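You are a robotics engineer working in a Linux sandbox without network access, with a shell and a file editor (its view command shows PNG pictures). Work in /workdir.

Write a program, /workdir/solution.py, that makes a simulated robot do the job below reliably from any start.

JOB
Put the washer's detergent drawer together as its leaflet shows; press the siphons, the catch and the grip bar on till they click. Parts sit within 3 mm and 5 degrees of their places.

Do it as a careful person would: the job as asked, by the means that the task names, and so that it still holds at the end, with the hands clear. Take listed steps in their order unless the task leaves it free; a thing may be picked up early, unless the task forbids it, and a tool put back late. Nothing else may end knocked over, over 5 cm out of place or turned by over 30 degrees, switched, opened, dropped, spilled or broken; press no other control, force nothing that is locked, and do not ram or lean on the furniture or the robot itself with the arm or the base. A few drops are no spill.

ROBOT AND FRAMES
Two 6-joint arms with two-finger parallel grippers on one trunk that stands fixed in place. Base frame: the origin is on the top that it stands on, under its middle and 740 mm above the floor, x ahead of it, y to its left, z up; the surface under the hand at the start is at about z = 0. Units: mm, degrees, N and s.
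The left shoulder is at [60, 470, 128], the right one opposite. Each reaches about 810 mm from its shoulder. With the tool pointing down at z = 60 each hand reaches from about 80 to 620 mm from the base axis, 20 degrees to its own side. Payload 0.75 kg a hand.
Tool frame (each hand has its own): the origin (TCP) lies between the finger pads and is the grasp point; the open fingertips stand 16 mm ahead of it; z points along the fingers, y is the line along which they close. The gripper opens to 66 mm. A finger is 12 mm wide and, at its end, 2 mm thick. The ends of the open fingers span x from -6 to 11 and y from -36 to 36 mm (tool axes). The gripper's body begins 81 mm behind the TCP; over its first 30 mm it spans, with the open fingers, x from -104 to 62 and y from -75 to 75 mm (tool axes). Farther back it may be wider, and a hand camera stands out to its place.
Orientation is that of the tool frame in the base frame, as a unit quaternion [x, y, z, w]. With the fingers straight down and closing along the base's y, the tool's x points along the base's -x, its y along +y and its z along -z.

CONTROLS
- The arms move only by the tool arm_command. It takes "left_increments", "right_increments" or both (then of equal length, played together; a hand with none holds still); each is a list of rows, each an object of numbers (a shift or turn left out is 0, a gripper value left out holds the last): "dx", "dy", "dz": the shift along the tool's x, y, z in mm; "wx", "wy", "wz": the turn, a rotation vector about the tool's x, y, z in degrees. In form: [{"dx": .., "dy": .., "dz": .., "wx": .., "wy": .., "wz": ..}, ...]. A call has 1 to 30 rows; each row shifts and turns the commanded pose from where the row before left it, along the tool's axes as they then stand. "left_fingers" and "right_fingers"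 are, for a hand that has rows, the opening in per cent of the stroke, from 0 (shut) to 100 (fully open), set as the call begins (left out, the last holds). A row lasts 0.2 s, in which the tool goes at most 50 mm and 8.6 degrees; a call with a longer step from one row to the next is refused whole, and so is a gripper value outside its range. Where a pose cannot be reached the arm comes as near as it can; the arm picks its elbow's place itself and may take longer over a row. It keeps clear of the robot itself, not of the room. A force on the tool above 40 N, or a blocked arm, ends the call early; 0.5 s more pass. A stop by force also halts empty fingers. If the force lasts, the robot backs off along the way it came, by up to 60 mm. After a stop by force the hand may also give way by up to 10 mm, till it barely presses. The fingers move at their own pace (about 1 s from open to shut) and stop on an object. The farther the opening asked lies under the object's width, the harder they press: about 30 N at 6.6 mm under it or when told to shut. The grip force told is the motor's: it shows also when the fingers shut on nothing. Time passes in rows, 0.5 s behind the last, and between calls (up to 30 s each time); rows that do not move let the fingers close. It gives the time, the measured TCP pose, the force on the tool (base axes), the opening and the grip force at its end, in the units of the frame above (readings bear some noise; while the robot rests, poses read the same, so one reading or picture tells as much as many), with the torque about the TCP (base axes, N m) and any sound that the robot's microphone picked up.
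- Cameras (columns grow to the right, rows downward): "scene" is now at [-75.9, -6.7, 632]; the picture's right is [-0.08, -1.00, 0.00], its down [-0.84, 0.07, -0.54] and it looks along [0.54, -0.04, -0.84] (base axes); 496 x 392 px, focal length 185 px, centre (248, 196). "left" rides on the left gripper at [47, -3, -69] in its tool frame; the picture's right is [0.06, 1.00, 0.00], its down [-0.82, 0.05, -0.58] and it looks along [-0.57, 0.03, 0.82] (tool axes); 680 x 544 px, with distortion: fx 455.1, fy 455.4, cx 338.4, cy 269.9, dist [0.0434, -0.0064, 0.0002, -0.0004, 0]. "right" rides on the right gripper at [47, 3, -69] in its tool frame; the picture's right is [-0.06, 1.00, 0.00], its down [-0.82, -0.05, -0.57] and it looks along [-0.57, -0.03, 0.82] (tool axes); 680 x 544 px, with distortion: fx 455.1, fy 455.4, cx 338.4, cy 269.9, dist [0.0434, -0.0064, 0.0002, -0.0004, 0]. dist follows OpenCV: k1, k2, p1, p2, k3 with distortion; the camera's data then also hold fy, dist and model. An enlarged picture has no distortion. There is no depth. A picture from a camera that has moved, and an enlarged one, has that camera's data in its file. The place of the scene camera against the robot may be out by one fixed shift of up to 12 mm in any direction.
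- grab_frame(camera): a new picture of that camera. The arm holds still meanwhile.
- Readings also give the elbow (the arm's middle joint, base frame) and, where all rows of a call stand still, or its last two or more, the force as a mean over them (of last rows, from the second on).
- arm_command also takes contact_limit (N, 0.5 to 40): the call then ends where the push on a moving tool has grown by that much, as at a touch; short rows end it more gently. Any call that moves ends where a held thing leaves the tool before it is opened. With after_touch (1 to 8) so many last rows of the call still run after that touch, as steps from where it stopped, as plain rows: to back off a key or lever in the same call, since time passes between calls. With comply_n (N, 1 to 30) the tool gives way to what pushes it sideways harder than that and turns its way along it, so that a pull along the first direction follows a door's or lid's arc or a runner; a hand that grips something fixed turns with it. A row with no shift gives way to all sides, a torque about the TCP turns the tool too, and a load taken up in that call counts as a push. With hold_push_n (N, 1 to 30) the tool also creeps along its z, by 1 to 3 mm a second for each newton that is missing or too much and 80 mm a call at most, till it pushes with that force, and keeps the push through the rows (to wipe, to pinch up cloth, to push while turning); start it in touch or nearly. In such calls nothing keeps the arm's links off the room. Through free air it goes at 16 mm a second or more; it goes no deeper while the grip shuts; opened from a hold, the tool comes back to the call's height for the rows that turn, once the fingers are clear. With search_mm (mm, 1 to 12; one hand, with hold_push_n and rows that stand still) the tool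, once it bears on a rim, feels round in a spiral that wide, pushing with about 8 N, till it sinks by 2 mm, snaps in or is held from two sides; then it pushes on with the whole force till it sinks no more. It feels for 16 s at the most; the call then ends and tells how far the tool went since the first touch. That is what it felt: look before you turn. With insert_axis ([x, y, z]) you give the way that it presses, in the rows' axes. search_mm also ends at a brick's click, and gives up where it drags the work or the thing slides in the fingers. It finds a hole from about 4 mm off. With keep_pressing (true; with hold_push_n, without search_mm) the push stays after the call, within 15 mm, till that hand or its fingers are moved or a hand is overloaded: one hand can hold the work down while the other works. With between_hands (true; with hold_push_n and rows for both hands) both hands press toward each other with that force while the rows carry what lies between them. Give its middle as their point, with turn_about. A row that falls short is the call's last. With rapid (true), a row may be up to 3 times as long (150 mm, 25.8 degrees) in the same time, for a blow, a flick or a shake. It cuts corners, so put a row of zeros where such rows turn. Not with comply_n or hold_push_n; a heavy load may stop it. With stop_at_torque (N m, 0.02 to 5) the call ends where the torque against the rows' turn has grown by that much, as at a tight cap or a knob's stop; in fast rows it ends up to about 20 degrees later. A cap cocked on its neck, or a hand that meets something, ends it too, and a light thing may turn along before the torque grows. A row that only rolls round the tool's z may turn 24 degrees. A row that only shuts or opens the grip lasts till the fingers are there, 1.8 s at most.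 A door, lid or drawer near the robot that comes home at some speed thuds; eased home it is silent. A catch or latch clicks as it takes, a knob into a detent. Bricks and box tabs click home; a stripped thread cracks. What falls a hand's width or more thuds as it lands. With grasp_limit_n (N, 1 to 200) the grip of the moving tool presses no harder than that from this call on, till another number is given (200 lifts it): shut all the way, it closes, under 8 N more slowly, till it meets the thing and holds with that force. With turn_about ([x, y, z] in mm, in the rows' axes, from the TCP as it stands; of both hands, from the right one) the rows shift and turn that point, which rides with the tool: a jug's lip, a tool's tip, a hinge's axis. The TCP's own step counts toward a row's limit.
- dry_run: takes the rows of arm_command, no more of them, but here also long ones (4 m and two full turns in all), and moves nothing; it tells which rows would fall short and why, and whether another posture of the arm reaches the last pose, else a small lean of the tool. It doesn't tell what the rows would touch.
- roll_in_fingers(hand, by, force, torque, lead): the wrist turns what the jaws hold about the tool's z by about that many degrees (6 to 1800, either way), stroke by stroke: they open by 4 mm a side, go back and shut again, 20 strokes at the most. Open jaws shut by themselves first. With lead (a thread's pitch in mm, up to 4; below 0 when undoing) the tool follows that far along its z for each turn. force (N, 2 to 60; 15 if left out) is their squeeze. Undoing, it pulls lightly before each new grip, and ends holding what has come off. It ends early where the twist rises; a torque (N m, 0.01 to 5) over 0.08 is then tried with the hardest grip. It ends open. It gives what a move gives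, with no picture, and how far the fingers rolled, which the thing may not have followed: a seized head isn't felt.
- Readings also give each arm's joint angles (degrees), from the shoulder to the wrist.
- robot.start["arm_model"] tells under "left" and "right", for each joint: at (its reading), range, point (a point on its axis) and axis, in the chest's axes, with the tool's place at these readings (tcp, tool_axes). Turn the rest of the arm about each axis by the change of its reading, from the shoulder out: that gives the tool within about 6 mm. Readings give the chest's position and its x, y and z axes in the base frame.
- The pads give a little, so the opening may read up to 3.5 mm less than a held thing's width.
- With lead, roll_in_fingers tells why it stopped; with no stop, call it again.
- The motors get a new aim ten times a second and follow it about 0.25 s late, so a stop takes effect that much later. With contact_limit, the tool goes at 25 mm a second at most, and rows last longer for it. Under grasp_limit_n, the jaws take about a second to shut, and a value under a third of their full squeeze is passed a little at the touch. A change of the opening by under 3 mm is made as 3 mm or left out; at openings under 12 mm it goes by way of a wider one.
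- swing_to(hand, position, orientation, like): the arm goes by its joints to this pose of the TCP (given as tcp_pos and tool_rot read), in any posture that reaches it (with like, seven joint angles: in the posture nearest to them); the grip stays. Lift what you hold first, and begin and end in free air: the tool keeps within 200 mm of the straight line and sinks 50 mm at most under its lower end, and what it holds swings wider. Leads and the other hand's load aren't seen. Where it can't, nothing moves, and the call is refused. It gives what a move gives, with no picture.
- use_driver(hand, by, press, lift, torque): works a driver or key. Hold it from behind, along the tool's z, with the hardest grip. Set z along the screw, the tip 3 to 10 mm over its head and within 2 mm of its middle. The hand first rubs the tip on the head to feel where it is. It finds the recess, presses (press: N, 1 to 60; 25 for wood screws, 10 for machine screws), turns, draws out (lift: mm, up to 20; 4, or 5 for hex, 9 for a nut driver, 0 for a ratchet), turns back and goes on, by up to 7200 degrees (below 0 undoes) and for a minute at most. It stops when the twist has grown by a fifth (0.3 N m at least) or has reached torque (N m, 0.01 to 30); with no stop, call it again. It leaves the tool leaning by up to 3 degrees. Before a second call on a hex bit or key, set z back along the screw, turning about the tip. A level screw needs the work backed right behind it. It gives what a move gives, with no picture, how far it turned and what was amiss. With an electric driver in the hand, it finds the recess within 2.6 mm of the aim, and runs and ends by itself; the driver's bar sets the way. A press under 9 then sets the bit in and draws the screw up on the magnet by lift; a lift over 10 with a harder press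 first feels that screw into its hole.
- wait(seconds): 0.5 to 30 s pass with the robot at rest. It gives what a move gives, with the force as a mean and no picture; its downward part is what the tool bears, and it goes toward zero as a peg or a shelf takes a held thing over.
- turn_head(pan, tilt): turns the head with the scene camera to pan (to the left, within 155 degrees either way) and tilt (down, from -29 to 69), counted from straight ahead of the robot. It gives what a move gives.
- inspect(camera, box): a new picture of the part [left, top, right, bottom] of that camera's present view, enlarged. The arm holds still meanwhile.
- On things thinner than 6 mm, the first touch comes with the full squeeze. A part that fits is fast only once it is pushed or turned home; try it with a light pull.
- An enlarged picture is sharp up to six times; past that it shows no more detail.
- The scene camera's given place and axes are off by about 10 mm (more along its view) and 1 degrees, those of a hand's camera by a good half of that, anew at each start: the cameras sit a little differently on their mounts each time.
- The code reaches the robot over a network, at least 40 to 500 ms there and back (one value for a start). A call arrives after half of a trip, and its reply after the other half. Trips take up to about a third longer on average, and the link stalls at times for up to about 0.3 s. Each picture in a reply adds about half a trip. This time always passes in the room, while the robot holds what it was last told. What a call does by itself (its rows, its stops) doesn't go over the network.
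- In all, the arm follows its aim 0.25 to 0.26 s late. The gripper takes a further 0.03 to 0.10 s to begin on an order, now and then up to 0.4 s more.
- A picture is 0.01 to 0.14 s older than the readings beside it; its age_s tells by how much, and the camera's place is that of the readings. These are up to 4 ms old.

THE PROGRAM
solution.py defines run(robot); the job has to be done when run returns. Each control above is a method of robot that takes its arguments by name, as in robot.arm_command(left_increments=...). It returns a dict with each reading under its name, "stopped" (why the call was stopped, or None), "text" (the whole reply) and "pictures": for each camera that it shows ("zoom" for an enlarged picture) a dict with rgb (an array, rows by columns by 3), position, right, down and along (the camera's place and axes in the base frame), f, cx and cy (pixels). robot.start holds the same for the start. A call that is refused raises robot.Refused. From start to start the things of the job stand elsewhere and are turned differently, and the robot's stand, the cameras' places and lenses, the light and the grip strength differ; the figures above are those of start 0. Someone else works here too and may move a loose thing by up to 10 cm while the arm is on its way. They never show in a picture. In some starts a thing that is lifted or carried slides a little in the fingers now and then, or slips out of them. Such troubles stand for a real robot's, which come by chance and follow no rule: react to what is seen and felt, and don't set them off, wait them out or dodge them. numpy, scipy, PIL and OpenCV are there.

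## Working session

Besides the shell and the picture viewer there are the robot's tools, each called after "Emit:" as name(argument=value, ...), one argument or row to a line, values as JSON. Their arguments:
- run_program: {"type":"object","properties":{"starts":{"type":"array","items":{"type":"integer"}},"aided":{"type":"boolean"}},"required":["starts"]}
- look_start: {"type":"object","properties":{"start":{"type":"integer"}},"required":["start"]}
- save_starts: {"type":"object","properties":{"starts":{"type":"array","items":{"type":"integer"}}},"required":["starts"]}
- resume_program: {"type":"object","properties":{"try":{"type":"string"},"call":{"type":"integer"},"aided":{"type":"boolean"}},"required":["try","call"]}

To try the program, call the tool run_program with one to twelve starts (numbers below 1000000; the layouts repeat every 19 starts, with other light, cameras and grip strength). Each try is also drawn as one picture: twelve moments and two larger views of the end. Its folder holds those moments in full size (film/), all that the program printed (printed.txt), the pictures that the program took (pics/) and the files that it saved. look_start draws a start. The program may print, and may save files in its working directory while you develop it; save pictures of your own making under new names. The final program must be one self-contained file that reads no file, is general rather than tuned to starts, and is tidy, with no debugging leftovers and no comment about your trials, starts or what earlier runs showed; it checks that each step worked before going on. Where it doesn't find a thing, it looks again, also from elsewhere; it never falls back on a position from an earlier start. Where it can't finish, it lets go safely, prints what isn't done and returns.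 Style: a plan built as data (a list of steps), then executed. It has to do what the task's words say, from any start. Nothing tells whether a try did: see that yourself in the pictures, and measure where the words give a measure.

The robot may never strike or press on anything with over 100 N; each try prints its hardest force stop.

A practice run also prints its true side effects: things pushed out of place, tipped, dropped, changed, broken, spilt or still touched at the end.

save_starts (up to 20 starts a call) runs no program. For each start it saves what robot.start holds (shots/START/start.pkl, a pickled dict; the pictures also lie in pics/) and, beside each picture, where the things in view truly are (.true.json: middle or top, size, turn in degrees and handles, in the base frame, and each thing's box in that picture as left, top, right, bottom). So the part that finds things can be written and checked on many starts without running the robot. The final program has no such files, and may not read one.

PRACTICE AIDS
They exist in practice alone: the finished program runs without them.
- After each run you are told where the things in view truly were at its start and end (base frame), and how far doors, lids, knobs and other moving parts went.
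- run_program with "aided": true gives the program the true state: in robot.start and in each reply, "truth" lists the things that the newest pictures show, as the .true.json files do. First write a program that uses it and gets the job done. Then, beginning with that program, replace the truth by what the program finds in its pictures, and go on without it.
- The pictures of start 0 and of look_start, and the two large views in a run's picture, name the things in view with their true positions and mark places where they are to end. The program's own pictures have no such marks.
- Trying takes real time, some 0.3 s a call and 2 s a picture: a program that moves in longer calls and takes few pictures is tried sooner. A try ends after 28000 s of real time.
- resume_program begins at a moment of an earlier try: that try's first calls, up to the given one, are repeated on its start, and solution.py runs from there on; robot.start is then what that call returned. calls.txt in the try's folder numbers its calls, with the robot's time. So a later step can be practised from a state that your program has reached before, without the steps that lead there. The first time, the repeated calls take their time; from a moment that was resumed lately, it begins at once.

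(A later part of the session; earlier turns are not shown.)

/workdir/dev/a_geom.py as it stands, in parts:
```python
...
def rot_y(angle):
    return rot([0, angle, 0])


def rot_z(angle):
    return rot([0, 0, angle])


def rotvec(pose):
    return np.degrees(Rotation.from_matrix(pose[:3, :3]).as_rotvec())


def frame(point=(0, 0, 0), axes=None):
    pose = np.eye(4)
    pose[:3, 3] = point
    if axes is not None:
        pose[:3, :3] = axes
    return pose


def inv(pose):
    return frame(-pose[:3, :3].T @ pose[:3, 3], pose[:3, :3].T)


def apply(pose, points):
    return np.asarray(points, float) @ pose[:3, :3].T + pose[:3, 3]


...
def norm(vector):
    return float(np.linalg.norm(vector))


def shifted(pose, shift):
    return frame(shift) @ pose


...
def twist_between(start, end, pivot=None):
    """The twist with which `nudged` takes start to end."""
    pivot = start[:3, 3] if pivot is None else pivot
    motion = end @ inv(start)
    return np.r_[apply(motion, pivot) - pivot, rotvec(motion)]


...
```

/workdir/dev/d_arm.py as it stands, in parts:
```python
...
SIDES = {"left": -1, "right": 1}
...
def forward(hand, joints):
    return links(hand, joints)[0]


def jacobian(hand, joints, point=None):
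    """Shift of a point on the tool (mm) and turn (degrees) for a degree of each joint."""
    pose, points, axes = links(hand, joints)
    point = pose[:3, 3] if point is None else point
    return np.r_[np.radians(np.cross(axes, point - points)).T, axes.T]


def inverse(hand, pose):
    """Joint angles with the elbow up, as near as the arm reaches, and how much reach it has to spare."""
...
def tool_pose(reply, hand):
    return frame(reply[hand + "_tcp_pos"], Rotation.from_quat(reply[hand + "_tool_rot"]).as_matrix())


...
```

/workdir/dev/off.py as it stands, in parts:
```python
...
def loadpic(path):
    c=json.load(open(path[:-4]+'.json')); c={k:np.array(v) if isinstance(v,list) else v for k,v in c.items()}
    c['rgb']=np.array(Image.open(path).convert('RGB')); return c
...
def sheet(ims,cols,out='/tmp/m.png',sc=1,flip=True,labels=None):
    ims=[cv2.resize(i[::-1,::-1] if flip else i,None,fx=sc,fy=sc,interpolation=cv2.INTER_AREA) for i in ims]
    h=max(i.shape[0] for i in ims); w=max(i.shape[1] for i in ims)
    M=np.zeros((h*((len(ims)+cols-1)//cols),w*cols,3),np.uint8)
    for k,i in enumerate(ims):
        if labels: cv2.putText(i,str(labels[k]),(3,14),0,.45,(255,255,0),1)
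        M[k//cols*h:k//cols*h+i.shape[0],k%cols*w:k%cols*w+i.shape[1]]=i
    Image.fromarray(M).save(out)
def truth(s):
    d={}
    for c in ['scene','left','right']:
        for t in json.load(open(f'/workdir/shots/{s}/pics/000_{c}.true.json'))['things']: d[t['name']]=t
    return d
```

```bash
cd /workdir; cat shots/0/pics/000_scene.true.json | python3 -c "
import json,sys
d=json.load(sys.stdin)
for k,v in d.items():
    if k!='things': print(k,v)
for t in d['things']: print(t)
"; cat > /tmp/tt.py <<'E'
exec(open('/workdir/dev/off.py').read())
for s in range(19):
    t=truth(s)
    d=pickle.load(open(f'/workdir/shots/{s}/start.pkl','rb'))
    print('START',s, d['left_tcp_pos'], d['right_tcp_pos'])
    for n,v in t.items():
        if any(k in n for k in ('cup','siphon','catch','panel','bar','leaflet','board')):
            print('   ',n[:34].ljust(34),v.get('centre'),{k:v[k] for k in v if k in('yaw_deg','tilt_deg','turn','tilt','yaw')})
E
python3 /tmp/tt.py | head -230
```

```text
time_s 0.0
{'name': 'long divider', 'centre': [251.0, 0.0, 33.0], 'size': [253.0, 9.0, 48.0], 'yaw': -90.0, 'tilt': 0, 'foot_top_z': [9.0, 57.0], 'box': [200, 204, 270, 215]}
{'name': 'short divider', 'centre': [259.0, 310.0, 40.0], 'size': [65.0, 3.0, 62.0], 'yaw': -90.0, 'tilt': 0, 'foot_top_z': [9.0, 71.0], 'box': [139, 208, 162, 217]}
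{'name': 'liquid flap', 'centre': [319.0, 310.0, 40.0], 'size': [65.0, 3.0, 62.0], 'yaw': -90.0, 'tilt': 0, 'foot_top_z': [9.0, 71.0], 'box': [143, 194, 165, 204]}
{'name': 'softener cup', 'centre': [343.0, -392.0, 39.0], 'size': [80.0, 54.0, 60.0], 'yaw': -58.0, 'tilt': 0, 'foot_top_z': [9.0, 69.0], 'box': [317, 173, 343, 197]}
{'name': 'bleach cup', 'centre': [400.0, -258.0, 39.0], 'size': [60.0, 54.0, 60.0], 'yaw': -94.0, 'tilt': 0, 'foot_top_z': [9.0, 69.0], 'box': [286, 168, 305, 184]}
{'name': 'front panel', 'centre': [449.0, 239.0, 46.0], 'size': [21.0, 152.0, 74.0], 'yaw': -90.0, 'tilt': 0, 'foot_top_z': [9.0, 83.0], 'box': [169, 153, 183, 191]}
{'name': 'softener siphon', 'centre': [427.0, -345.0, 22.0], 'size': [28.0, 28.0, 53.0], 'yaw': -104.0, 'tilt': 80, 'foot_top_z': [-2.0, 45.0], 'box': [309, 165, 316, 178]}
{'name': 'bleach siphon', 'centre': [529.0, -379.0, 22.0], 'size': [28.0, 28.0, 53.0], 'yaw': 24.0, 'tilt': 80, 'foot_top_z': [-2.0, 45.0], 'box': [308, 151, 320, 158]}
{'name': 'release catch', 'centre': [233.0, -298.0, 18.0], 'size': [32.0, 18.0, 25.0], 'yaw': 58.0, 'tilt': 90, 'foot_top_z': [9.0, 27.0], 'box': [309, 206, 319, 216]}
{'name': 'grip bar', 'centre': [419.0, 287.0, 17.0], 'size': [16.0, 90.0, 15.0], 'yaw': -104.0, 'tilt': 0, 'foot_top_z': [9.0, 24.0], 'box': [160, 172, 170, 191]}
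{'name': 'drawer body', 'centre': [389.0, 3.0, 37.0], 'size': [267.0, 132.0, 52.0], 'yaw': -90.0, 'tilt': 0, 'foot_top_z': [11.0, 63.0], 'box': [199, 163, 268, 199]}
{'name': 'detergent drawer board', 'centre': [379.0, 10.0, 12.0], 'size': [820.0, 336.0, 23.0], 'yaw': -90.0, 'tilt': 0, 'foot_top_z': [0.0, 23.0], 'box': [120, 154, 340, 232]}
{'name': 'detergent drawer leaflet', 'centre': [649.0, 10.0, 133.0], 'size': [420.0, 193.0, 265.0], 'yaw': -90.0, 'tilt': 0, 'foot_top_z': [0.0, 265.0], 'box': [172, 82, 277, 160]}
START 0 [348.3, 66.5, 230.2] [289.1, -204.2, 310.5]
    softener cup                       [343.0, -392.0, 39.0] {'yaw': -58.0, 'tilt': 0}
    bleach cup                         [400.0, -258.0, 39.0] {'yaw': -94.0, 'tilt': 0}
    front panel                        [449.0, 239.0, 46.0] {'yaw': -90.0, 'tilt': 0}
    softener siphon                    [427.0, -345.0, 22.0] {'yaw': -104.0, 'tilt': 80}
    bleach siphon                      [529.0, -379.0, 22.0] {'yaw': 24.0, 'tilt': 80}
    release catch                      [233.0, -298.0, 18.0] {'yaw': 58.0, 'tilt': 90}
    grip bar                           [419.0, 287.0, 17.0] {'yaw': -104.0, 'tilt': 0}
    detergent drawer board             [379.0, 10.0, 12.0] {'yaw': -90.0, 'tilt': 0}
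    detergent drawer leaflet           [649.0, 10.0, 133.0] {'yaw': -90.0, 'tilt': 0}
START 1 [290.2, 9.3, 229.7] [311.9, -279.1, 278.1]
    softener cup                       [555.0, -363.0, 38.0] {'yaw': -173.0, 'tilt': 12}
    bleach cup                         [384.0, -230.0, 39.0] {'yaw': -90.0, 'tilt': 0}
    front panel                        [411.0, 398.0, 46.0] {'yaw': 93.0, 'tilt': 0}
    softener siphon                    [437.0, -467.0, 13.0] {'yaw': 87.0, 'tilt': 80}
    bleach siphon                      [461.0, -405.0, 16.0] {'yaw': -38.0, 'tilt': 110}
    release catch                      [323.0, -272.0, 18.0] {'yaw': 178.0, 'tilt': 90}
    grip bar                           [555.0, 291.0, 15.0] {'yaw': -104.0, 'tilt': 10}
    detergent drawer board             [379.0, 10.0, 12.0] {'yaw': -90.0, 'tilt': 0}
    detergent drawer leaflet           [649.0, 10.0, 133.0] {'yaw': -90.0, 'tilt': 0}
START 2 [334.2, 118.2, 231.6] [308.6, -173.9, 269.2]
    softener cup                       [357.0, -397.0, 39.0] {'yaw': 151.0, 'tilt': 0}
    bleach cup                         [384.0, -230.0, 39.0] {'yaw': -90.0, 'tilt': 0}
    front panel                        [432.0, 262.0, 46.0] {'yaw': -72.0, 'tilt': 0}
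    softener siphon                    [479.0, -253.0, 22.0] {'yaw': -71.0, 'tilt': 80}
    bleach siphon                      [505.0, -376.0, 22.0] {'yaw': -70.0, 'tilt': 80}
    release catch                      [175.0, -49.0, 9.0] {'yaw': -143.0, 'tilt': 90}
    grip bar                           [494.0, 388.0, 17.0] {'yaw': 158.0, 'tilt': 0}
    detergent drawer board             [379.0, 10.0, 12.0] {'yaw': -90.0, 'tilt': 0}
    detergent drawer leaflet           [649.0, 10.0, 133.0] {'yaw': -90.0, 'tilt': 0}
START 3 [287.7, 39.7, 272.6] [311.7, -279.5, 281.0]
    softener cup                       [507.0, -341.0, 39.0] {'yaw': 90.0, 'tilt': 0}
    bleach cup                         [390.0, -324.0, 39.0] {'yaw': 177.0, 'tilt': 0}
    front panel                        [422.0, 219.0, 46.0] {'yaw': 160.0, 'tilt': 0}
    softener siphon                    [399.0, -467.0, 16.0] {'yaw': -101.0, 'tilt': 110}
    bleach siphon                      [353.0, -420.0, 22.0] {'yaw': 27.0, 'tilt': 80}
    release catch                      [210.0, 36.0, 18.0] {'yaw': 35.0, 'tilt': 90}
    grip bar                           [389.0, 355.0, 17.0] {'yaw': -161.0, 'tilt': 0}
    detergent drawer board             [379.0, -40.0, 12.0] {'yaw': -90.0, 'tilt': 0}
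    detergent drawer leaflet           [649.0, -40.0, 133.0] {'yaw': -90.0, 'tilt': 0}
START 4 [290.1, 16.3, 230.3] [278.0, -219.3, 323.4]
    softener cup                       [559.0, -272.0, 37.0] {'yaw': -114.0, 'tilt': 11}
    bleach cup                         [383.0, -258.0, 39.0] {'yaw': 91.0, 'tilt': 0}
    front panel                        [518.0, 249.0, 46.0] {'yaw': 1.0, 'tilt': 0}
    softener siphon                    [345.0, -418.0, 13.0] {'yaw': -142.0, 'tilt': 79}
    bleach siphon                      [598.0, -374.0, 13.0] {'yaw': 153.0, 'tilt': 80}
    release catch                      [180.0, -120.0, 13.0] {'yaw': -114.0, 'tilt': 180}
    grip bar                           [408.0, 299.0, 17.0] {'yaw': 21.0, 'tilt': 0}
    detergent drawer board             [379.0, 10.0, 12.0] {'yaw': -90.0, 'tilt': 0}
    detergent drawer leaflet           [649.0, 10.0, 133.0] {'yaw': -90.0, 'tilt': 0}
START 5 [289.3, 18.9, 229.3] [300.5, -329.2, 277.7]
    softener cup                       [477.0, -269.0, 39.0] {'yaw': 30.0, 'tilt': 0}
    bleach cup                         [353.0, -413.0, 36.0] {'yaw': -2.0, 'tilt': 16}
    front panel                        [456.0, 416.0, 46.0] {'yaw': -137.0, 'tilt': 0}
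    softener siphon                    [535.0, -365.0, 22.0] {'yaw': 101.0, 'tilt': 80}
    bleach siphon                      [352.0, -310.0, 22.0] {'yaw': -109.0, 'tilt': 80}
    release catch                      [303.0, -282.0, 18.0] {'yaw': 32.0, 'tilt': 90}
    grip bar                           [532.0, 289.0, 17.0] {'yaw': 155.0, 'tilt': 0}
    detergent drawer board             [379.0, 10.0, 12.0] {'yaw': -90.0, 'tilt': 0}
    detergent drawer leaflet           [649.0, 10.0, 133.0] {'yaw': -90.0, 'tilt': 0}
START 6 [289.2, 26.0, 229.5] [403.9, -326.0, 231.5]
    softener cup                       [517.0, -398.0, 39.0] {'yaw': -12.0, 'tilt': 0}
    bleach cup                         [347.0, -252.0, 39.0] {'yaw': 175.0, 'tilt': 0}
    front panel                        [490.0, 330.0, 46.0] {'yaw': 80.0, 'tilt': 0}
    softener siphon                    [437.0, -375.0, 22.0] {'yaw': 171.0, 'tilt': 80}
    bleach siphon                      [538.0, -239.0, 22.0] {'yaw': 162.0, 'tilt': 80}
    release catch                      [187.0, -115.0, 9.0] {'yaw': 35.0, 'tilt': 90}
    grip bar                           [403.0, 395.0, 17.0] {'yaw': 66.0, 'tilt': 0}
    detergent drawer board             [379.0, 10.0, 12.0] {'yaw': -90.0, 'tilt': 0}
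    detergent drawer leaflet           [649.0, 10.0, 133.0] {'yaw': -90.0, 'tilt': 0}
START 7 [341.3, 96.7, 231.4] [281.2, -215.2, 295.7]
    softener cup                       [424.0, -230.0, 39.0] {'yaw': -90.0, 'tilt': 0}
    bleach cup                         [342.0, -271.0, 39.0] {'yaw': -163.0, 'tilt': 0}
    front panel                        [306.0, 406.0, 46.0] {'yaw': 107.0, 'tilt': 0}
    softener siphon                    [324.0, -416.0, 16.0] {'yaw': -66.0, 'tilt': 110}
    bleach siphon                      [457.0, -381.0, 22.0] {'yaw': -30.0, 'tilt': 80}
    detergent drawer board             [329.0, 10.0, 12.0] {'yaw': -90.0, 'tilt': 0}
    detergent drawer leaflet           [602.0, 37.0, 133.0] {'yaw': -90.0, 'tilt': 0}
START 8 [348.4, 67.2, 230.0] [401.5, -268.4, 232.0]
    softener cup                       [424.0, -230.0, 39.0] {'yaw': -90.0, 'tilt': 0}
    bleach cup                         [298.0, -271.0, 39.0] {'yaw': 79.0, 'tilt': 0}
    front panel                        [486.0, 294.0, 46.0] {'yaw': 86.0, 'tilt': 0}
    softener siphon                    [376.0, -360.0, 22.0] {'yaw': -146.0, 'tilt': 80}
    bleach siphon                      [312.0, -412.0, 16.0] {'yaw': -108.0, 'tilt': 110}
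    grip bar                           [343.0, 315.0, 17.0] {'yaw': 36.0, 'tilt': 0}
    detergent drawer board             [329.0, 10.0, 12.0] {'yaw': -90.0, 'tilt': 0}
    detergent drawer leaflet           [599.0, 10.0, 133.0] {'yaw': -90.0, 'tilt': 0}
START 9 [342.8, 90.1, 230.7] [296.8, -193.7, 257.8]
    softener cup                       [531.0, -259.0, 39.0] {'yaw': 162.0, 'tilt': 0}
    bleach cup                         [370.0, -218.0, 39.0] {'yaw': 89.0, 'tilt': 0}
    front panel                        [386.0, 352.0, 46.0] {'yaw': 163.0, 'tilt': 0}
    softener siphon                    [386.0, -279.0, 22.0] {'yaw': -101.0, 'tilt': 80}
    bleach siphon                      [446.0, -373.0, 22.0] {'yaw': 175.0, 'tilt': 80}
    release catch                      [216.0, -187.0, 17.0] {'yaw': 51.0, 'tilt': 79}
    detergent drawer board             [379.0, 10.0, 12.0] {'yaw': -90.0, 'tilt': 0}
    detergent drawer leaflet           [649.0, 10.0, 133.0] {'yaw': -90.0, 'tilt': 0}
START 10 [334.8, 115.9, 266.6] [342.8, -239.7, 267.5]
    softener cup                       [559.0, -280.0, 37.0] {'yaw': 33.0, 'tilt': 10}
    bleach cup                         [364.0, -397.0, 39.0] {'yaw': -54.0, 'tilt': 0}
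    front panel                        [461.0, 403.0, 46.0] {'yaw': -161.0, 'tilt': 0}
    softener siphon                    [382.0, -258.0, 22.0] {'yaw': -32.0, 'tilt': 80}
    bleach siphon                      [448.0, -415.0, 15.0] {'yaw': -103.0, 'tilt': 99}
    release catch                      [193.0, 64.0, 9.0] {'yaw': -137.0, 'tilt': 90}
    grip bar                           [371.0, 339.0, 17.0] {'yaw': -156.0, 'tilt': 0}
    detergent drawer board             [379.0, 10.0, 12.0] {'yaw': -90.0, 'tilt': 0}
    detergent drawer leaflet           [649.0, 10.0, 133.0] {'yaw': -90.0, 'tilt': 0}
START 11 [289.8, 14.5, 228.9] [277.7, -220.1, 303.9]
    softener cup                       [471.0, -243.0, 39.0] {'yaw': 20.0, 'tilt': 0}
    bleach cup                         [384.0, -230.0, 39.0] {'yaw': -90.0, 'tilt': 0}
    front panel                        [449.0, 239.0, 46.0] {'yaw': -90.0, 'tilt': 0}
    softener siphon                    [533.0, -314.0, 22.0] {'yaw': -179.0, 'tilt': 80}
    bleach siphon                      [490.0, -379.0, 22.0] {'yaw': -111.0, 'tilt': 80}
    release catch                      [310.0, -326.0, 18.0] {'yaw': -2.0, 'tilt': 90}
    grip bar                           [506.0, 383.0, 17.0] {'yaw': 136.0, 'tilt': 0}
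    detergent drawer board             [379.0, 10.0, 12.0] {'yaw': -90.0, 'tilt': 0}
    detergent drawer leaflet           [649.0, 10.0, 133.0] {'yaw': -90.0, 'tilt': 0}
START 12 [353.7, 34.8, 214.2] [302.3, -184.9, 288.6]
    softener cup                       [371.0, -414.0, 36.0] {'yaw': 180.0, 'tilt': 16}
    bleach cup                         [384.0, -230.0, 39.0] {'yaw': -90.0, 'tilt': 0}
    front panel                        [476.0, 262.0, 46.0] {'yaw': -91.0, 'tilt': 0}
    softener siphon                    [350.0, -327.0, 22.0] {'yaw': -13.0, 'tilt': 80}
    bleach siphon                      [540.0, -230.0, 21.0] {'yaw': 30.0, 'tilt': 71}
    release catch                      [194.0, -128.0, 12.0] {'yaw': 26.0, 'tilt': 74}
    grip bar                           [538.0, 331.0, 17.0] {'yaw': 124.0, 'tilt': 0}
    detergent drawer board             [379.0, 10.0, 12.0] {'yaw': -90.0, 'tilt': 0}
    detergent drawer leaflet           [649.0, 10.0, 133.0] {'yaw': -90.0, 'tilt': 0}
START 13 [336.2, 110.5, 231.0] [351.6, -225.2, 231.9]
    softener cup                       [508.0, -299.0, 39.0] {'yaw': 131.0, 'tilt': 0}
    bleach cup                         [341.0, -385.0, 39.0] {'yaw': 90.0, 'tilt': 0}
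    front panel                        [440.0, 336.0, 46.0] {'yaw': -165.0, 'tilt': 0}
    softener siphon                    [563.0, -384.0, 14.0] {'yaw': -77.0, 'tilt': 78}
    bleach siphon                      [414.0, -367.0, 22.0] {'yaw': -101.0, 'tilt': 80}
    release catch                      [158.0, 85.0, 9.0] {'yaw': -34.0, 'tilt': 90}
    grip bar                           [355.0, 312.0, 17.0] {'yaw': -16.0, 'tilt': 0}
    detergent drawer board             [379.0, 10.0, 12.0] {'yaw': -90.0, 'tilt': 0}
    detergent drawer leaflet           [649.0, 10.0, 133.0] {'yaw': -90.0, 'tilt': 0}
START 14 [348.4, 66.9, 230.2] [343.7, -238.7, 263.1]
    softener cup                       [565.0, -291.0, 37.0] {'yaw': 40.0, 'tilt': 9}
    bleach cup                         [391.0, -249.0, 39.0] {'yaw': 76.0, 'tilt': 0}
    front panel                        [435.0, 267.0, 46.0] {'yaw': -32.0, 'tilt': 0}
    bleach siphon                      [361.0, -416.0, 14.0] {'yaw': -63.0, 'tilt': 94}
    release catch                      [317.0, -218.0, 18.0] {'yaw': -108.0, 'tilt': 90}
    grip bar                           [427.0, 408.0, 17.0] {'yaw': -46.0, 'tilt': 0}
    detergent drawer board             [379.0, 10.0, 12.0] {'yaw': -90.0, 'tilt': 0}
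    detergent drawer leaflet           [649.0, 10.0, 133.0] {'yaw': -90.0, 'tilt': 0}
START 15 [348.3, 65.8, 230.7] [298.8, -190.9, 284.4]
    softener cup                       [474.0, -230.0, 39.0] {'yaw': -90.0, 'tilt': 0}
    bleach cup                         [351.0, -241.0, 39.0] {'yaw': 74.0, 'tilt': 0}
    front panel                        [388.0, 466.0, 13.0] {'yaw': -103.0, 'tilt': 101}
    softener siphon                    [427.0, -345.0, 22.0] {'yaw': -140.0, 'tilt': 80}
    bleach siphon                      [510.0, -405.0, 16.0] {'yaw': -64.0, 'tilt': 110}
    release catch                      [180.0, -119.0, 9.0] {'yaw': 144.0, 'tilt': 90}
    grip bar                           [508.0, 302.0, 17.0] {'yaw': 71.0, 'tilt': 0}
    detergent drawer board             [379.0, 10.0, 12.0] {'yaw': -90.0, 'tilt': 0}
    detergent drawer leaflet           [649.0, 10.0, 133.0] {'yaw': -90.0, 'tilt': 0}
START 16 [289.7, 18.8, 230.3] [288.7, -303.1, 330.1]
    softener cup                       [485.0, -294.0, 39.0] {'yaw': -65.0, 'tilt': 0}
    bleach cup                         [384.0, -280.0, 39.0] {'yaw': -90.0, 'tilt': 0}
    front panel                        [420.0, 238.0, 46.0] {'yaw': -93.0, 'tilt': 0}
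    softener siphon                    [452.0, -431.0, 22.0] {'yaw': 88.0, 'tilt': 80}
    bleach siphon                      [501.0, -434.0, 22.0] {'yaw': -53.0, 'tilt': 79}
    release catch                      [301.0, -387.0, 18.0] {'yaw': 99.0, 'tilt': 90}
    grip bar                           [402.0, 339.0, 17.0] {'yaw': 162.0, 'tilt': 0}
    detergent drawer board             [379.0, -40.0, 12.0] {'yaw': -90.0, 'tilt': 0}
    detergent drawer leaflet           [649.0, -40.0, 133.0] {'yaw': -90.0, 'tilt': 0}
START 17 [350.3, 58.5, 230.3] [386.5, -359.1, 270.0]
    softener cup                       [483.0, -240.0, 39.0] {'yaw': 96.0, 'tilt': 0}
    bleach cup                         [378.0, -262.0, 39.0] {'yaw': 2.0, 'tilt': 0}
    front panel                        [541.0, 270.0, 46.0] {'yaw': 97.0, 'tilt': 0}
    softener siphon                    [496.0, -447.0, 13.0] {'yaw': -138.0, 'tilt': 80}
    bleach siphon                      [349.0, -366.0, 22.0] {'yaw': -141.0, 'tilt': 80}
    release catch                      [309.0, -317.0, 18.0] {'yaw': 100.0, 'tilt': 90}
    grip bar                           [462.0, 356.0, 17.0] {'yaw': -104.0, 'tilt': 0}
    detergent drawer board             [379.0, 10.0, 12.0] {'yaw': -90.0, 'tilt': 0}
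    detergent drawer leaflet           [649.0, 10.0, 133.0] {'yaw': -90.0, 'tilt': 0}
START 18 [329.0, 132.4, 231.1] [317.1, -156.5, 232.0]
    softener cup                       [507.0, -408.0, 38.0] {'yaw': -39.0, 'tilt': 11}
    bleach cup                         [485.0, -226.0, 39.0] {'yaw': -130.0, 'tilt': 0}
    front panel                        [595.0, 320.0, 11.0] {'yaw': -102.0, 'tilt': 90}
    softener siphon                    [403.0, -250.0, 22.0] {'yaw': -120.0, 'tilt': 80}
    bleach siphon                      [368.0, -341.0, 22.0] {'yaw': -95.0, 'tilt': 80}
    grip bar                           [372.0, 352.0, 17.0] {'yaw': 19.0, 'tilt': 0}
    detergent drawer board             [379.0, 10.0, 12.0] {'yaw': -90.0, 'tilt': 0}
    detergent drawer leaflet           [649.0, 10.0, 133.0] {'yaw': -90.0, 'tilt': 0}
```

View /workdir/start0/pics/000_scene.png

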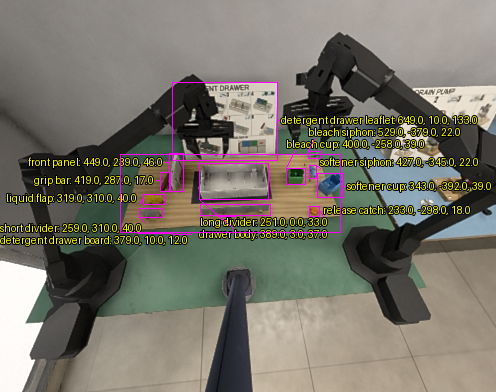

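```bash
cd /workdir; ls runs; ls runs/007_start0/pics | tr '\n' ' '; cat > /tmp/a.py <<'E'
exec(open('/workdir/dev/off.py').read())
L=pickle.load(open('/workdir/dev/loc9.pkl','rb'))
ims=[loadpic(r[1])['rgb'] for r in L[0]]
sheet([ims[i] for i in (0,2,5,6,7,8,9,11,14,15,16,17)],4,sc=.62,labels=(0,2,5,6,7,8,9,11,14,15,16,17))
E
python3 /tmp/a.py
```

```text
002_start0
003_start0
004_start0
005_start0
006_start0
007_start0
008_start1
009_start0
009_start1
009_start10
009_start12
009_start15
009_start18
009_start2
009_start3
009_start4
009_start5
009_start7
009_start9
010_start0
010_start1
010_start2
010_start3
011_start0
011_start2
012_start0
013_start0
000_left.json 000_left.png 000_right.json 000_right.png 000_scene.json 000_scene.png 004_zoom.json 004_zoom.png 006_zoom.json 006_zoom.png 007_zoom.json 007_zoom.png 010_zoom.json 010_zoom.png 011_zoom.json 011_zoom.png 013_zoom.json 013_zoom.png 016_zoom.json 016_zoom.png 017_zoom.json 017_zoom.png 018_zoom.json 018_zoom.png 022_zoom.json 022_zoom.png 023_zoom.json 023_zoom.png 024_zoom.json 024_zoom.png 028_zoom.json 028_zoom.png 029_zoom.json 029_zoom.png 030_zoom.json 030_zoom.png 034_zoom.json 034_zoom.png 035_zoom.json 035_zoom.png 036_zoom.json 036_zoom.png 039_zoom.json 039_zoom.png 041_zoom.json 041_zoom.png 044_zoom.json 044_zoom.png 045_zoom.json 045_zoom.png 049_zoom.json 049_zoom.png 050_zoom.json 050_zoom.png 054_zoom.json 054_zoom.png 058_zoom.json 058_zoom.png 062_zoom.json 062_zoom.png 066_zoom.json 066_zoom.png 070_zoom.json 070_zoom.png 073_zoom.json 073_zoom.png 077_zoom.json 077_zoom.png 081_zoom.json 081_zoom.png 086_zoom.json 086_zoom.png 090_zoom.json 090_zoom.png 095_zoom.json 095_zoom.png 096_zoom.json 096_zoom.png 097_zoom.json 097_zoom.png 100_zoom.json 100_zoom.png 101_zoom.json 101_zoom.png 102_zoom.json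 102_zoom.png 106_zoom.json 106_zoom.png 107_zoom.json 107_zoom.png 108_zoom.json 108_zoom.png 112_zoom.json 112_zoom.png 113_zoom.json 113_zoom.png 114_zoom.json 114_zoom.png 118_zoom.json 118_zoom.png 121_zoom.json 121_zoom.png 122_zoom.json 122_zoom.png 123_zoom.json 123_zoom.png 127_zoom.json 127_zoom.png 128_zoom.json 128_zoom.png 129_zoom.json 129_zoom.png 133_zoom.json 133_zoom.png 134_zoom.json 134_zoom.png 135_zoom.json 135_zoom.png 139_zoom.json 139_zoom.png 140_zoom.json 140_zoom.png 141_zoom.json 141_zoom.png 144_zoom.json 144_zoom.png 145_zoom.json 145_zoom.png 146_zoom.json 146_zoom.png 150_zoom.json 150_zoom.png 153_zoom.json 153_zoom.png 157_zoom.json 157_zoom.png 160_zoom.json 160_zoom.png 164_zoom.json 164_zoom.png 167_zoom.json 167_zoom.png 171_zoom.json 171_zoom.png 174_zoom.json 174_zoom.png 177_zoom.json 177_zoom.png 
```

View /tmp/m.png

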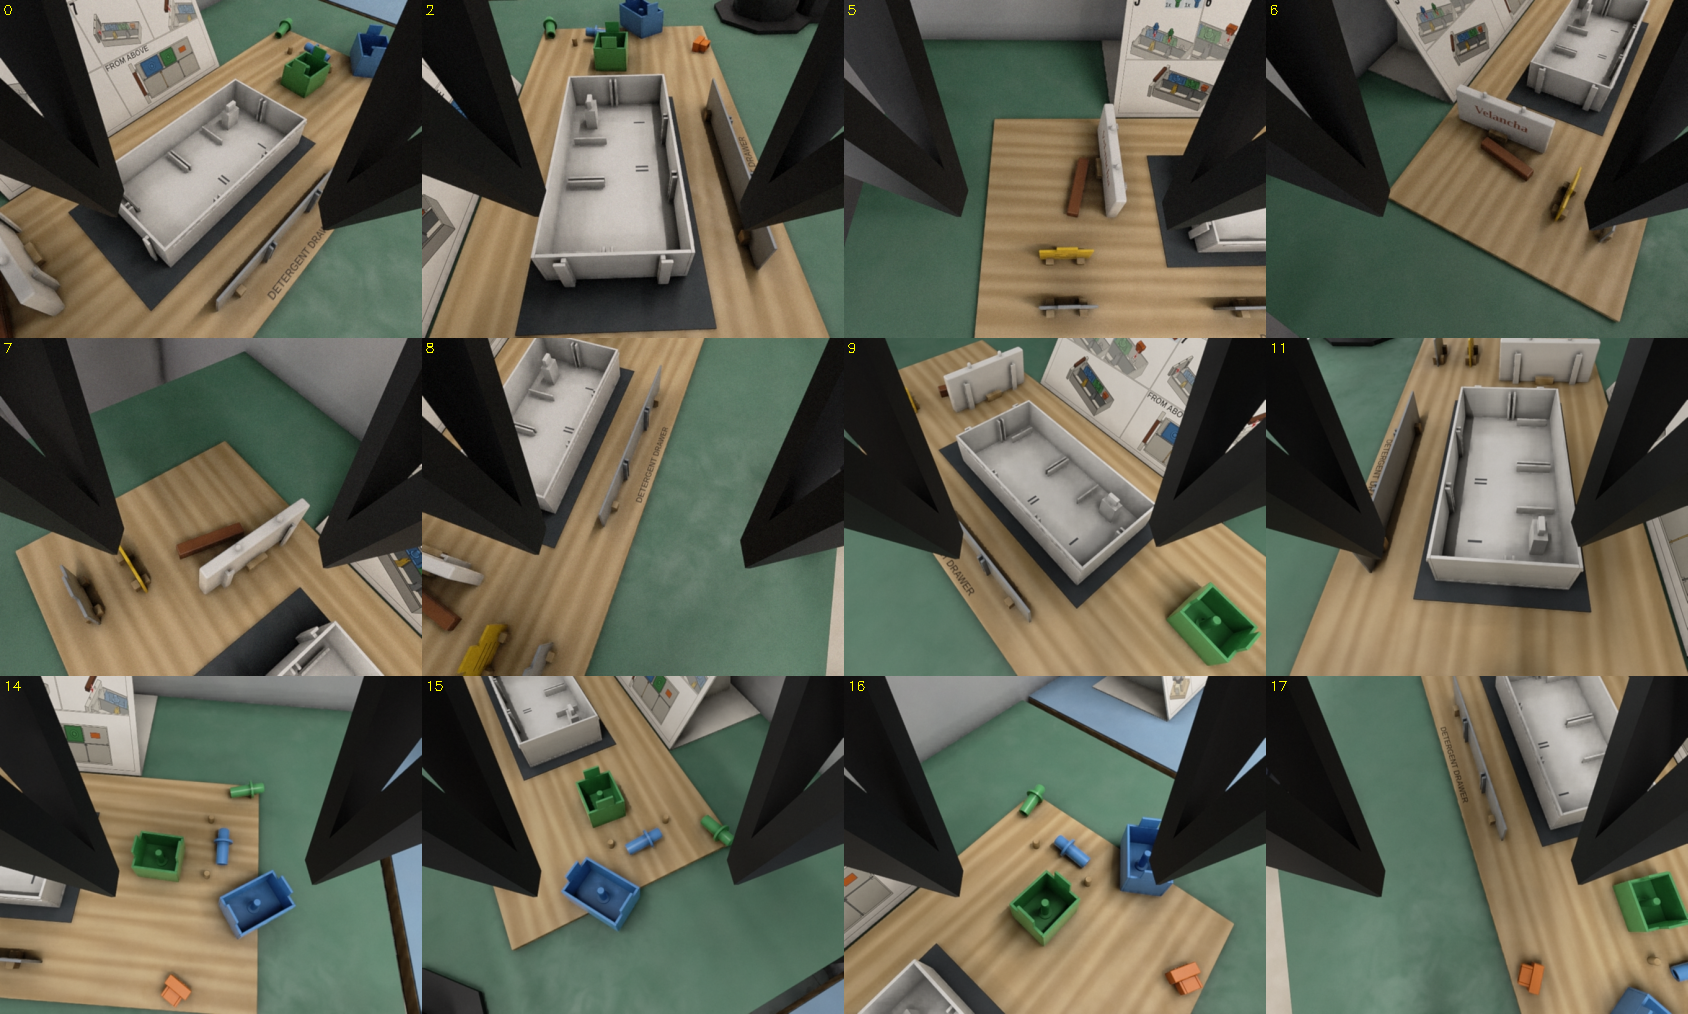

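```bash
cd /workdir; tail -n +52 solution.py; head -70 runs/013_start0/printed.txt; ls runs/01[0-3]*/ | head -60
```

```text
        s.play(h,Ts[1:]+[Ts[-1]],**k); return True
    def look_pose(s,h,P,dist,az,el):
        a,e=np.radians([az,el])
        z=np.array([np.cos(a)*np.cos(e),np.sin(a)*np.cos(e),-np.sin(e)])
        x=np.array([-np.sin(a),np.cos(a),0]); y=np.cross(z,x)
        return frame(np.array(P)-dist*z,np.stack([x,y,z],1))@inv(s.M[h])
    def zoom(s,h,P,w):
        C=tcp(s.r,h)@s.M[h]; d=(inv(C)@[*P,1])[:3]
        u,v=338.4+455*d[0]/d[2],269.9+455*d[1]/d[2]; a=max(57,min(339,w/2*455/d[2])); b=a*.8
        u=min(max(u,a),680-a); v=min(max(v,b),544-b)
        return s.robot.inspect(camera=h,box=[int(u-a),int(v-b),int(u+a),int(v+b)])
import pickle,time
def run(robot):
    b=B(robot); log=[]
    b.go('left',frame([250,400,300],DOWN))
    h='right'
    T=frame([400,-20,100],Rz(53)@Ry(-30)@DOWN); b.go(h,T)
    def rec(tag):
        r=b.r; log.append((tag,r['time_s'],b.cmd[h],tcp(r,h),r[h+'_joint angles'],r[h+'_wrist_force'],r[h+'_moment'],r.get(h+'_mean force')))
    b.r=robot.wait(seconds=20); rec('w')
    u=np.array([.6,.8,0])
    for a in [.002,-.002]*5+[.3,-.3]*6+[.1]*12+[3,-3]*5:
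        T=frame(u*a)@T; b.play(h,[T]*4); rec('s')
    pickle.dump(log,open('log.pkl','wb'))
runs/010_start0/:
calls.txt
film
film.png
log.pkl
pics
printed.txt
solution.py

runs/010_start1/:
calls.txt
film
film.png
log.pkl
pics
printed.txt
solution.py

runs/010_start2/:
calls.txt
film
film.png
log.pkl
pics
printed.txt
solution.py

runs/010_start3/:
calls.txt
film
film.png
log.pkl
pics
printed.txt
solution.py

runs/011_start0/:
calls.txt
film
film.png
log.pkl
pics
printed.txt
solution.py

runs/011_start2/:
calls.txt
film
film.png
log.pkl
pics
printed.txt
solution.py

runs/012_start0/:
calls.txt
film
film.png
log.pkl
pics
```

```bash
cd /workdir; cat > /tmp/a.py <<'E'
exec(open('/workdir/dev/off.py').read())
L=pickle.load(open('/workdir/runs/013_start0/log.pkl','rb'))
for tag,t,c,m,j,f,mo,mf in L:
    qc=inverse('right',c)[0]; qm=inverse('right',m)[0]
    print(t,c[:3,3],m[:3,3],qm-inverse('right',L[0][3])[0],np.array(f))
E
python3 /tmp/a.py; tail -n +62 runs/012_start0/solution.py; tail -n +62 runs/011_start0/solution.py
```

```text
26.4 [400. -20. 100.] [399.2 -22.2 102.8] [0. 0. 0. 0. 0. 0.] [-1.1 -0.9  0.3]
28.0 [400. -20. 100.] [399.2 -22.2 102.6] [ 0.    0.01  0.02 -0.   -0.03  0.  ] [-0.7 -0.8  1.4]
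29.6 [400. -20. 100.] [399.2 -22.2 102.4] [ 0.    0.03  0.04 -0.   -0.06  0.  ] [-0.5 -2.2 -0.4]
31.3 [400. -20. 100.] [399.2 -22.2 102.3] [ 0.    0.03  0.05 -0.   -0.08  0.  ] [-1.7 -1.7  1.4]
32.9 [400. -20. 100.] [399.1 -22.2 102.2] [ 0.01  0.03  0.08 -0.01 -0.1   0.01] [-1.1 -1.2  1.5]
34.6 [400. -20. 100.] [399.1 -22.2 102. ] [ 0.01  0.04  0.1  -0.01 -0.14  0.01] [-1.3 -1.2  0.8]
36.2 [400. -20. 100.] [399.1 -22.2 101.9] [ 0.04  0.13 -0.08 -0.12  0.13  0.16] [-1.3 -1.6  0.2]
37.8 [400. -20. 100.] [399.1 -22.2 101.7] [ 0.04  0.14 -0.06 -0.12  0.1   0.16] [-1.5 -1.2  0.3]
39.4 [400. -20. 100.] [399.1 -22.4 101.6] [ 0.02  0.12 -0.01 -0.11  0.07  0.14] [-1.8 -0.8  0.5]
41.0 [400. -20. 100.] [399.1 -22.3 101.4] [ 0.03  0.14 -0.01 -0.12  0.04  0.15] [-0.2 -0.9  0.3]
42.7 [400. -20. 100.] [399.1 -22.3 101.3] [ 0.03  0.15 -0.   -0.12  0.03  0.15] [-1.2 -0.6  0.8]
44.3 [400.18 -19.76 100.  ] [399.1 -22.3 101.4] [ 0.03  0.14 -0.01 -0.12  0.04  0.15] [-4.5 -5.  -0.8]
45.9 [400. -20. 100.] [399.3 -22.1 101.5] [ 0.02  0.19 -0.11 -0.11  0.09  0.14] [-3.  -5.6  1. ]
47.6 [400.18 -19.76 100.  ] [399.4 -21.9 101.5] [ 0.    0.15  0.02 -0.   -0.17  0.  ] [-4.7 -4.4 -0.3]
49.2 [400. -20. 100.] [399.6 -21.6 101.5] [ 0.01  0.22 -0.09 -0.   -0.13  0.01] [-4.9 -5.4  0.2]
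50.8 [400.18 -19.76 100.  ] [399.7 -21.5 101.5] [ 0.    0.24 -0.13 -0.   -0.11  0.  ] [-3.3 -3.6 -0.9]
52.4 [400. -20. 100.] [399.8 -21.4 101.5] [ 0.    0.27 -0.18 -0.   -0.09  0.  ] [-3.5 -3.9  0.6]
54.1 [400.18 -19.76 100.  ] [399.8 -21.3 101.5] [ 0.01  0.28 -0.2  -0.01 -0.08  0.01] [-2.6 -4.6  0.4]
55.7 [400. -20. 100.] [399.8 -21.2 101.3] [ 0.02  0.31 -0.21 -0.01 -0.11  0.02] [-0.1  0.   2.2]
57.4 [400.18 -19.76 100.  ] [399.9 -21.2 101.3] [-0.03  0.37 -0.34  0.14  0.08 -0.21] [-4.5 -6.6 -1.1]
59.0 [400. -20. 100.] [400.  -21.1 101.4] [-0.03  0.39 -0.4   0.14  0.12 -0.22] [-3.6 -5.2 -0.5]
60.6 [400.18 -19.76 100.  ] [400.  -20.8 101.4] [-0.01  0.44 -0.47  0.12  0.15 -0.18] [-4.6 -4.7 -1. ]
62.2 [400. -20. 100.] [400.  -20.8 101.2] [-0.01  0.45 -0.45  0.12  0.11 -0.18] [-0.2  0.6  2.9]
63.9 [400.06 -19.92 100.  ] [400.  -20.9 100.9] [-0.01  0.45 -0.4   0.13  0.06 -0.19] [-0.2  0.5  2. ]
65.5 [400.12 -19.84 100.  ] [400.  -21.1 100.5] [-0.03  0.45 -0.31  0.14 -0.03 -0.22] [-0.8 -0.6  1.8]
67.1 [400.18 -19.76 100.  ] [400.  -21.1 100.2] [-0.03  0.47 -0.28  0.14 -0.08 -0.22] [-0.8 -1.2  2.1]
68.8 [400.24 -19.68 100.  ] [400.  -21.2 100.1] [-0.04  0.46 -0.25  0.14 -0.1  -0.23] [-4.4 -5.9 -0.8]
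70.4 [400.3 -19.6 100. ] [400.1 -21.  100.1] [-0.03  0.5  -0.32  0.14 -0.07 -0.22] [-2.3 -2.8  2.2]
72.0 [400.36 -19.52 100.  ] [400.1 -20.9 100. ] [-0.02  0.52 -0.33  0.13 -0.08 -0.21] [-1.2 -2.6  0.8]
73.6 [400.42 -19.44 100.  ] [400.2 -20.8 100.1] [-0.03  0.54 -0.38  0.14 -0.05 -0.21] [-5.  -6.6 -0.5]
75.2 [400.48 -19.36 100.  ] [400.3 -20.6 100.2] [-0.    0.53 -0.35  0.04 -0.17 -0.13] [-4.5 -5.6 -0.1]
76.8 [400.54 -19.28 100.  ] [400.5 -20.4 100.5] [-0.01  0.56 -0.46  0.04 -0.09 -0.14] [-3.7 -4.1  0.3]
78.5 [400.6 -19.2 100. ] [400.6 -20.3 100.5] [-0.01  0.59 -0.51  0.05 -0.07 -0.14] [-3.3 -3.5  0.1]
80.1 [400.66 -19.12 100.  ] [400.7 -20.3 100.5] [-0.02  0.6  -0.52  0.05 -0.06 -0.16] [-3.4 -3.9 -0.4]
81.7 [400.72 -19.04 100.  ] [400.7 -20.2 100.4] [-0.01  0.62 -0.54  0.05 -0.07 -0.14] [-0.1 -1.2  1.1]
83.3 [402.52 -16.64 100.  ] [401.7 -19.  101.5] [-0.02  0.84 -1.12  0.06  0.29 -0.16] [ -6.9 -10.2  -0.7]
84.9 [400.72 -19.04 100.  ] [401.7 -19.  101.1] [-0.02  0.87 -1.08  0.06  0.23 -0.16] [2.9 3.  2.2]
86.5 [402.52 -16.64 100.  ] [401.9 -18.6 101.6] [-0.01  0.92 -1.26  0.05  0.36 -0.14] [-6.3 -8.6 -2.1]
88.2 [400.72 -19.04 100.  ] [401.8 -18.7 101.2] [-0.01  0.92 -1.18  0.05  0.28 -0.14] [2.5 3.7 2.2]
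89.8 [402.52 -16.64 100.  ] [401.9 -18.1 101.6] [ 0.03  0.99 -1.39  0.02  0.41 -0.09] [-8.  -9.1 -0.3]
91.4 [400.72 -19.04 100.  ] [401.7 -18.2 101.3] [ 0.04  0.97 -1.3   0.01  0.34 -0.07] [3.5 3.5 2.1]
93.0 [402.52 -16.64 100.  ] [402.  -17.8 101.9] [ 0.04  1.03 -1.51  0.01  0.49 -0.07] [-6.8 -8.6 -2.4]
94.7 [400.72 -19.04 100.  ] [401.7 -18.1 100.8] [ 0.03  1.06 -1.38  0.1   0.43 -0.14] [2.4 4.1 2.7]
96.3 [402.52 -16.64 100.  ] [401.7 -18.2 100.6] [ 0.02  1.06 -1.34  0.1   0.39 -0.15] [-4.7 -7.  -0.4]
98.0 [400.72 -19.04 100.  ] [401.7 -18.2 100.5] [ 0.02  1.07 -1.33  0.1   0.37 -0.15] [1.6 2.1 0.5]
        return s.robot.inspect(camera=h,box=[int(u-a),int(v-b),int(u+a),int(v+b)])
import pickle,time
def run(robot):
    b=B(robot); log=[]
    b.go('left',frame([250,400,300],DOWN))
    h='right'
    T=frame([400,-20,100],Rz(53)@Ry(-30)@DOWN); b.go(h,T)
    def rec(tag):
        r=b.r; log.append((tag,r['time_s'],b.cmd[h],tcp(r,h),r[h+'_joint angles'],r[h+'_wrist_force'],r[h+'_moment'],r.get(h+'_mean force')))
    rec('a'); t=time.time()
    for i in range(3): b.r=robot.wait(seconds=30); rec('w')
    for d in [(.2,0,0)]*4+[(0,.2,0)]*4+[(-.5,0,0)]*3+[(0,-.5,0)]*3+[(0,0,0)]*2+[(0,0,-1)]*3:
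        T=frame(d)@T; b.play(h,[T]); rec('s'); b.r=robot.wait(seconds=3); rec('w'); b.r=robot.wait(seconds=17); rec('w')
    print(time.time()-t)
    pickle.dump(log,open('log.pkl','wb'))
        return s.robot.inspect(camera=h,box=[int(u-a),int(v-b),int(u+a),int(v+b)])
import pickle
def run(robot):
    b=B(robot); log=[]
    b.go('left',frame([250,400,300],DOWN))
    h='right'; q0=np.array([53,22,82,0,46.,0]); T=fk(h,q0); 
    q0=ik(h,frame([400,-20,100],Rz(53)@Ry(-30)@DOWN)); T=fk(h,q0); b.go(h,T)
    amp=np.array([.6,.9,1.6,1.0,1.0,1.0])
    def rec(tag):
        r=b.r; log.append((tag,r['time_s'],ik(h,b.cmd[h]),ik(h,tcp(r,h)),r[h+'_joint angles'],r[h+'_wrist_force'],r[h+'_moment'],r[h+'_tcp_pos'],r[h+'_tool_rot']))
    rec('a')
    for u in [0]*5+list(np.linspace(0,1,11))+[1]*3+['w']*2+list(np.linspace(1,-1,21))+['w']*2+list(np.linspace(-1,1,11))+[0]+['w']*2:
        if u=='w': b.r=robot.wait(seconds=4); rec('w')
        else: b.play(h,[fk(h,q0+amp*u)]); rec('s')
    pickle.dump(log,open('log.pkl','wb'))
```

```bash
cd /workdir; cat > dev/t_servo.txt <<'E'
import pickle
PLAY = np.array([0.15, 1.2, 0.45, 0.4, 0.4, 0.4])
class Arm:
    def __init__(s, robot, hand):
        s.robot, s.hand = robot, hand
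        s.read(robot.start); s.aim = s.joints.copy(); s.bias = np.zeros(6); s.log = []
    def read(s, reply):
        s.reply = reply
        pose = tool_pose(reply, s.hand)
        q = np.delete(np.array(reply[s.hand + "_joint angles"], float), 2)
        for _ in range(2):
            J = jacobian(s.hand, q)
            q = q + np.linalg.solve(J.T @ J + 1e-4*np.eye(6), J.T @ twist_between(forward(s.hand, q), pose))
        s.joints = q
    def play(s, path, **k):
        poses = [forward(s.hand, q) for q in [s.aim] + list(path)]
        rows = []
        for a, b in zip(poses, poses[1:]):
            d = inv(a) @ b
            rows.append(dict(zip(("dx", "dy", "dz", "wx", "wy", "wz"), map(float, [*d[:3, 3], *rotvec(d)]))))
        before = s.joints
        while rows:
            s.read(s.robot.arm_command(**{s.hand + "_increments": rows[:30]}, **k)); rows = rows[30:]
        s.aim = path[-1]
        s.log.append((s.reply['time_s'], s.aim, s.joints, s.bias.copy(), s.reply[s.hand+'_wrist_force'], s.tag, s.goal))
        return s.joints - before
    def go(s, q):
        q = q + s.bias
        n = int(np.abs((q - s.aim) * [2, 2, 1.5, 1, 1, .7]).sum() / 7) + 1
        moved = s.play([s.aim + (q - s.aim) * (i + 1) / n for i in range(n)] + [q, q])
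        big = np.abs(moved) > 1
        s.bias[big] = (s.aim - s.joints + PLAY * -np.sign(moved))[big]
    def servo(s, goal, point, tol, K=5, free=False):
        for it in range(10):
            T = forward(s.hand, s.joints); p = apply(T, point)
            J = jacobian(s.hand, s.joints, p)
            err = twist_between(T, goal, p)
            W = np.array([1, 1, .25, 1.0, 1.0, 1.0])
            if free:
                err2 = err - J[:, 1] * err[2] / J[2, 1]
            else: err2 = err
            if norm(err2[:2]) < tol and norm(err2[3:]) < .5 and abs(err[2]) < 2.5: break
            cost = np.array([.3, 6, 1., .4, .4, .3])
            if free:
                e = np.linalg.solve(J, err2); e[1] = 0
                if abs(err[2]) >= 2.5: e = np.linalg.solve(J, err)
            else:
                A = J * W[:, None]
                e = np.linalg.solve(A.T @ A + np.diag((cost*(1 if abs(err[2])<2.5 else .05)) ** 2), A.T @ (W * err))
            slack = np.clip(K * e / np.array([1,1,.8,1.2,1.2,1.5]), -PLAY, PLAY)
            moved = s.play([s.joints + s.bias + e + slack] * 3)
            full = np.abs(slack) >= PLAY * .99
            short = (e - moved) * np.sign(e)
            corr = np.where(short > 0, np.where(short > .7 * np.abs(e), np.maximum(short, .15 * PLAY), .5*short), short)
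            s.bias += np.sign(e) * corr * np.where(full, 1, .5)
        return it, err2
def run(robot):
    rng = np.random.default_rng(int(abs(robot.start['left_tcp_pos'][1] * 10)))
    DOWN = np.diag([-1., 1, -1])
    arms = {h: Arm(robot, h) for h in SIDES}
    for a in arms.values(): a.tag='go'; a.goal=None
    arms['left'].go(inverse('left', frame([250, 400, 300], DOWN))[0])
    a = arms['right']; out = []
    for trial in range(8):
        free = trial % 2 == 1
        goal = frame([rng.uniform(350, 430), rng.uniform(-90, 30), 100], rot_z(rng.uniform(0, 90)) @ rot_y(-rng.uniform(25, 45)) @ DOWN)
        point = apply(inv(goal), goal[:3, 3] - [0, 0, 50])
        if inverse('right', goal)[1] < 25: goal = shifted(goal, [-30, -40, 0])
        a.tag='go'; a.goal=goal
        a.go(inverse('right', shifted(goal, [-60, -120, 50]))[0])
        a.go(inverse('right', shifted(goal, [0, 0, 40]))[0])
        a.go(inverse('right', goal)[0] + [0, 0, 0, 0, 0, 0])
        for rep in range(2):
            a.tag='servo'; a.goal=goal
            it, err = a.servo(goal, point, 0.3, free=free)
            a.tag='centre'; a.play([a.joints + a.bias] * 2)
            T = forward(a.hand, a.joints); e1 = twist_between(T, goal, apply(T, point))
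            out.append(f'{int(free)} {it} {norm(err[:2]):.2f} z{e1[2]:.1f}')
            goal = shifted(goal, [*rng.normal(0, 1.5, 2), 0])
        q = a.joints.copy(); a.tag='drop'
        moved = a.play([q + a.bias + np.array([0, 1.2 + .5, 0, 0, 0, 0]) * k for k in (.6, .8, 1, 1, 1)])
        out.append(str(moved.round(2)))
        print(' | '.join(out)); out = []
    pickle.dump(a.log, open('log.pkl', 'wb'))
E
cat dev/a_geom.py dev/d_arm.py dev/t_servo.txt > solution.py
```

```text
(no output)
```

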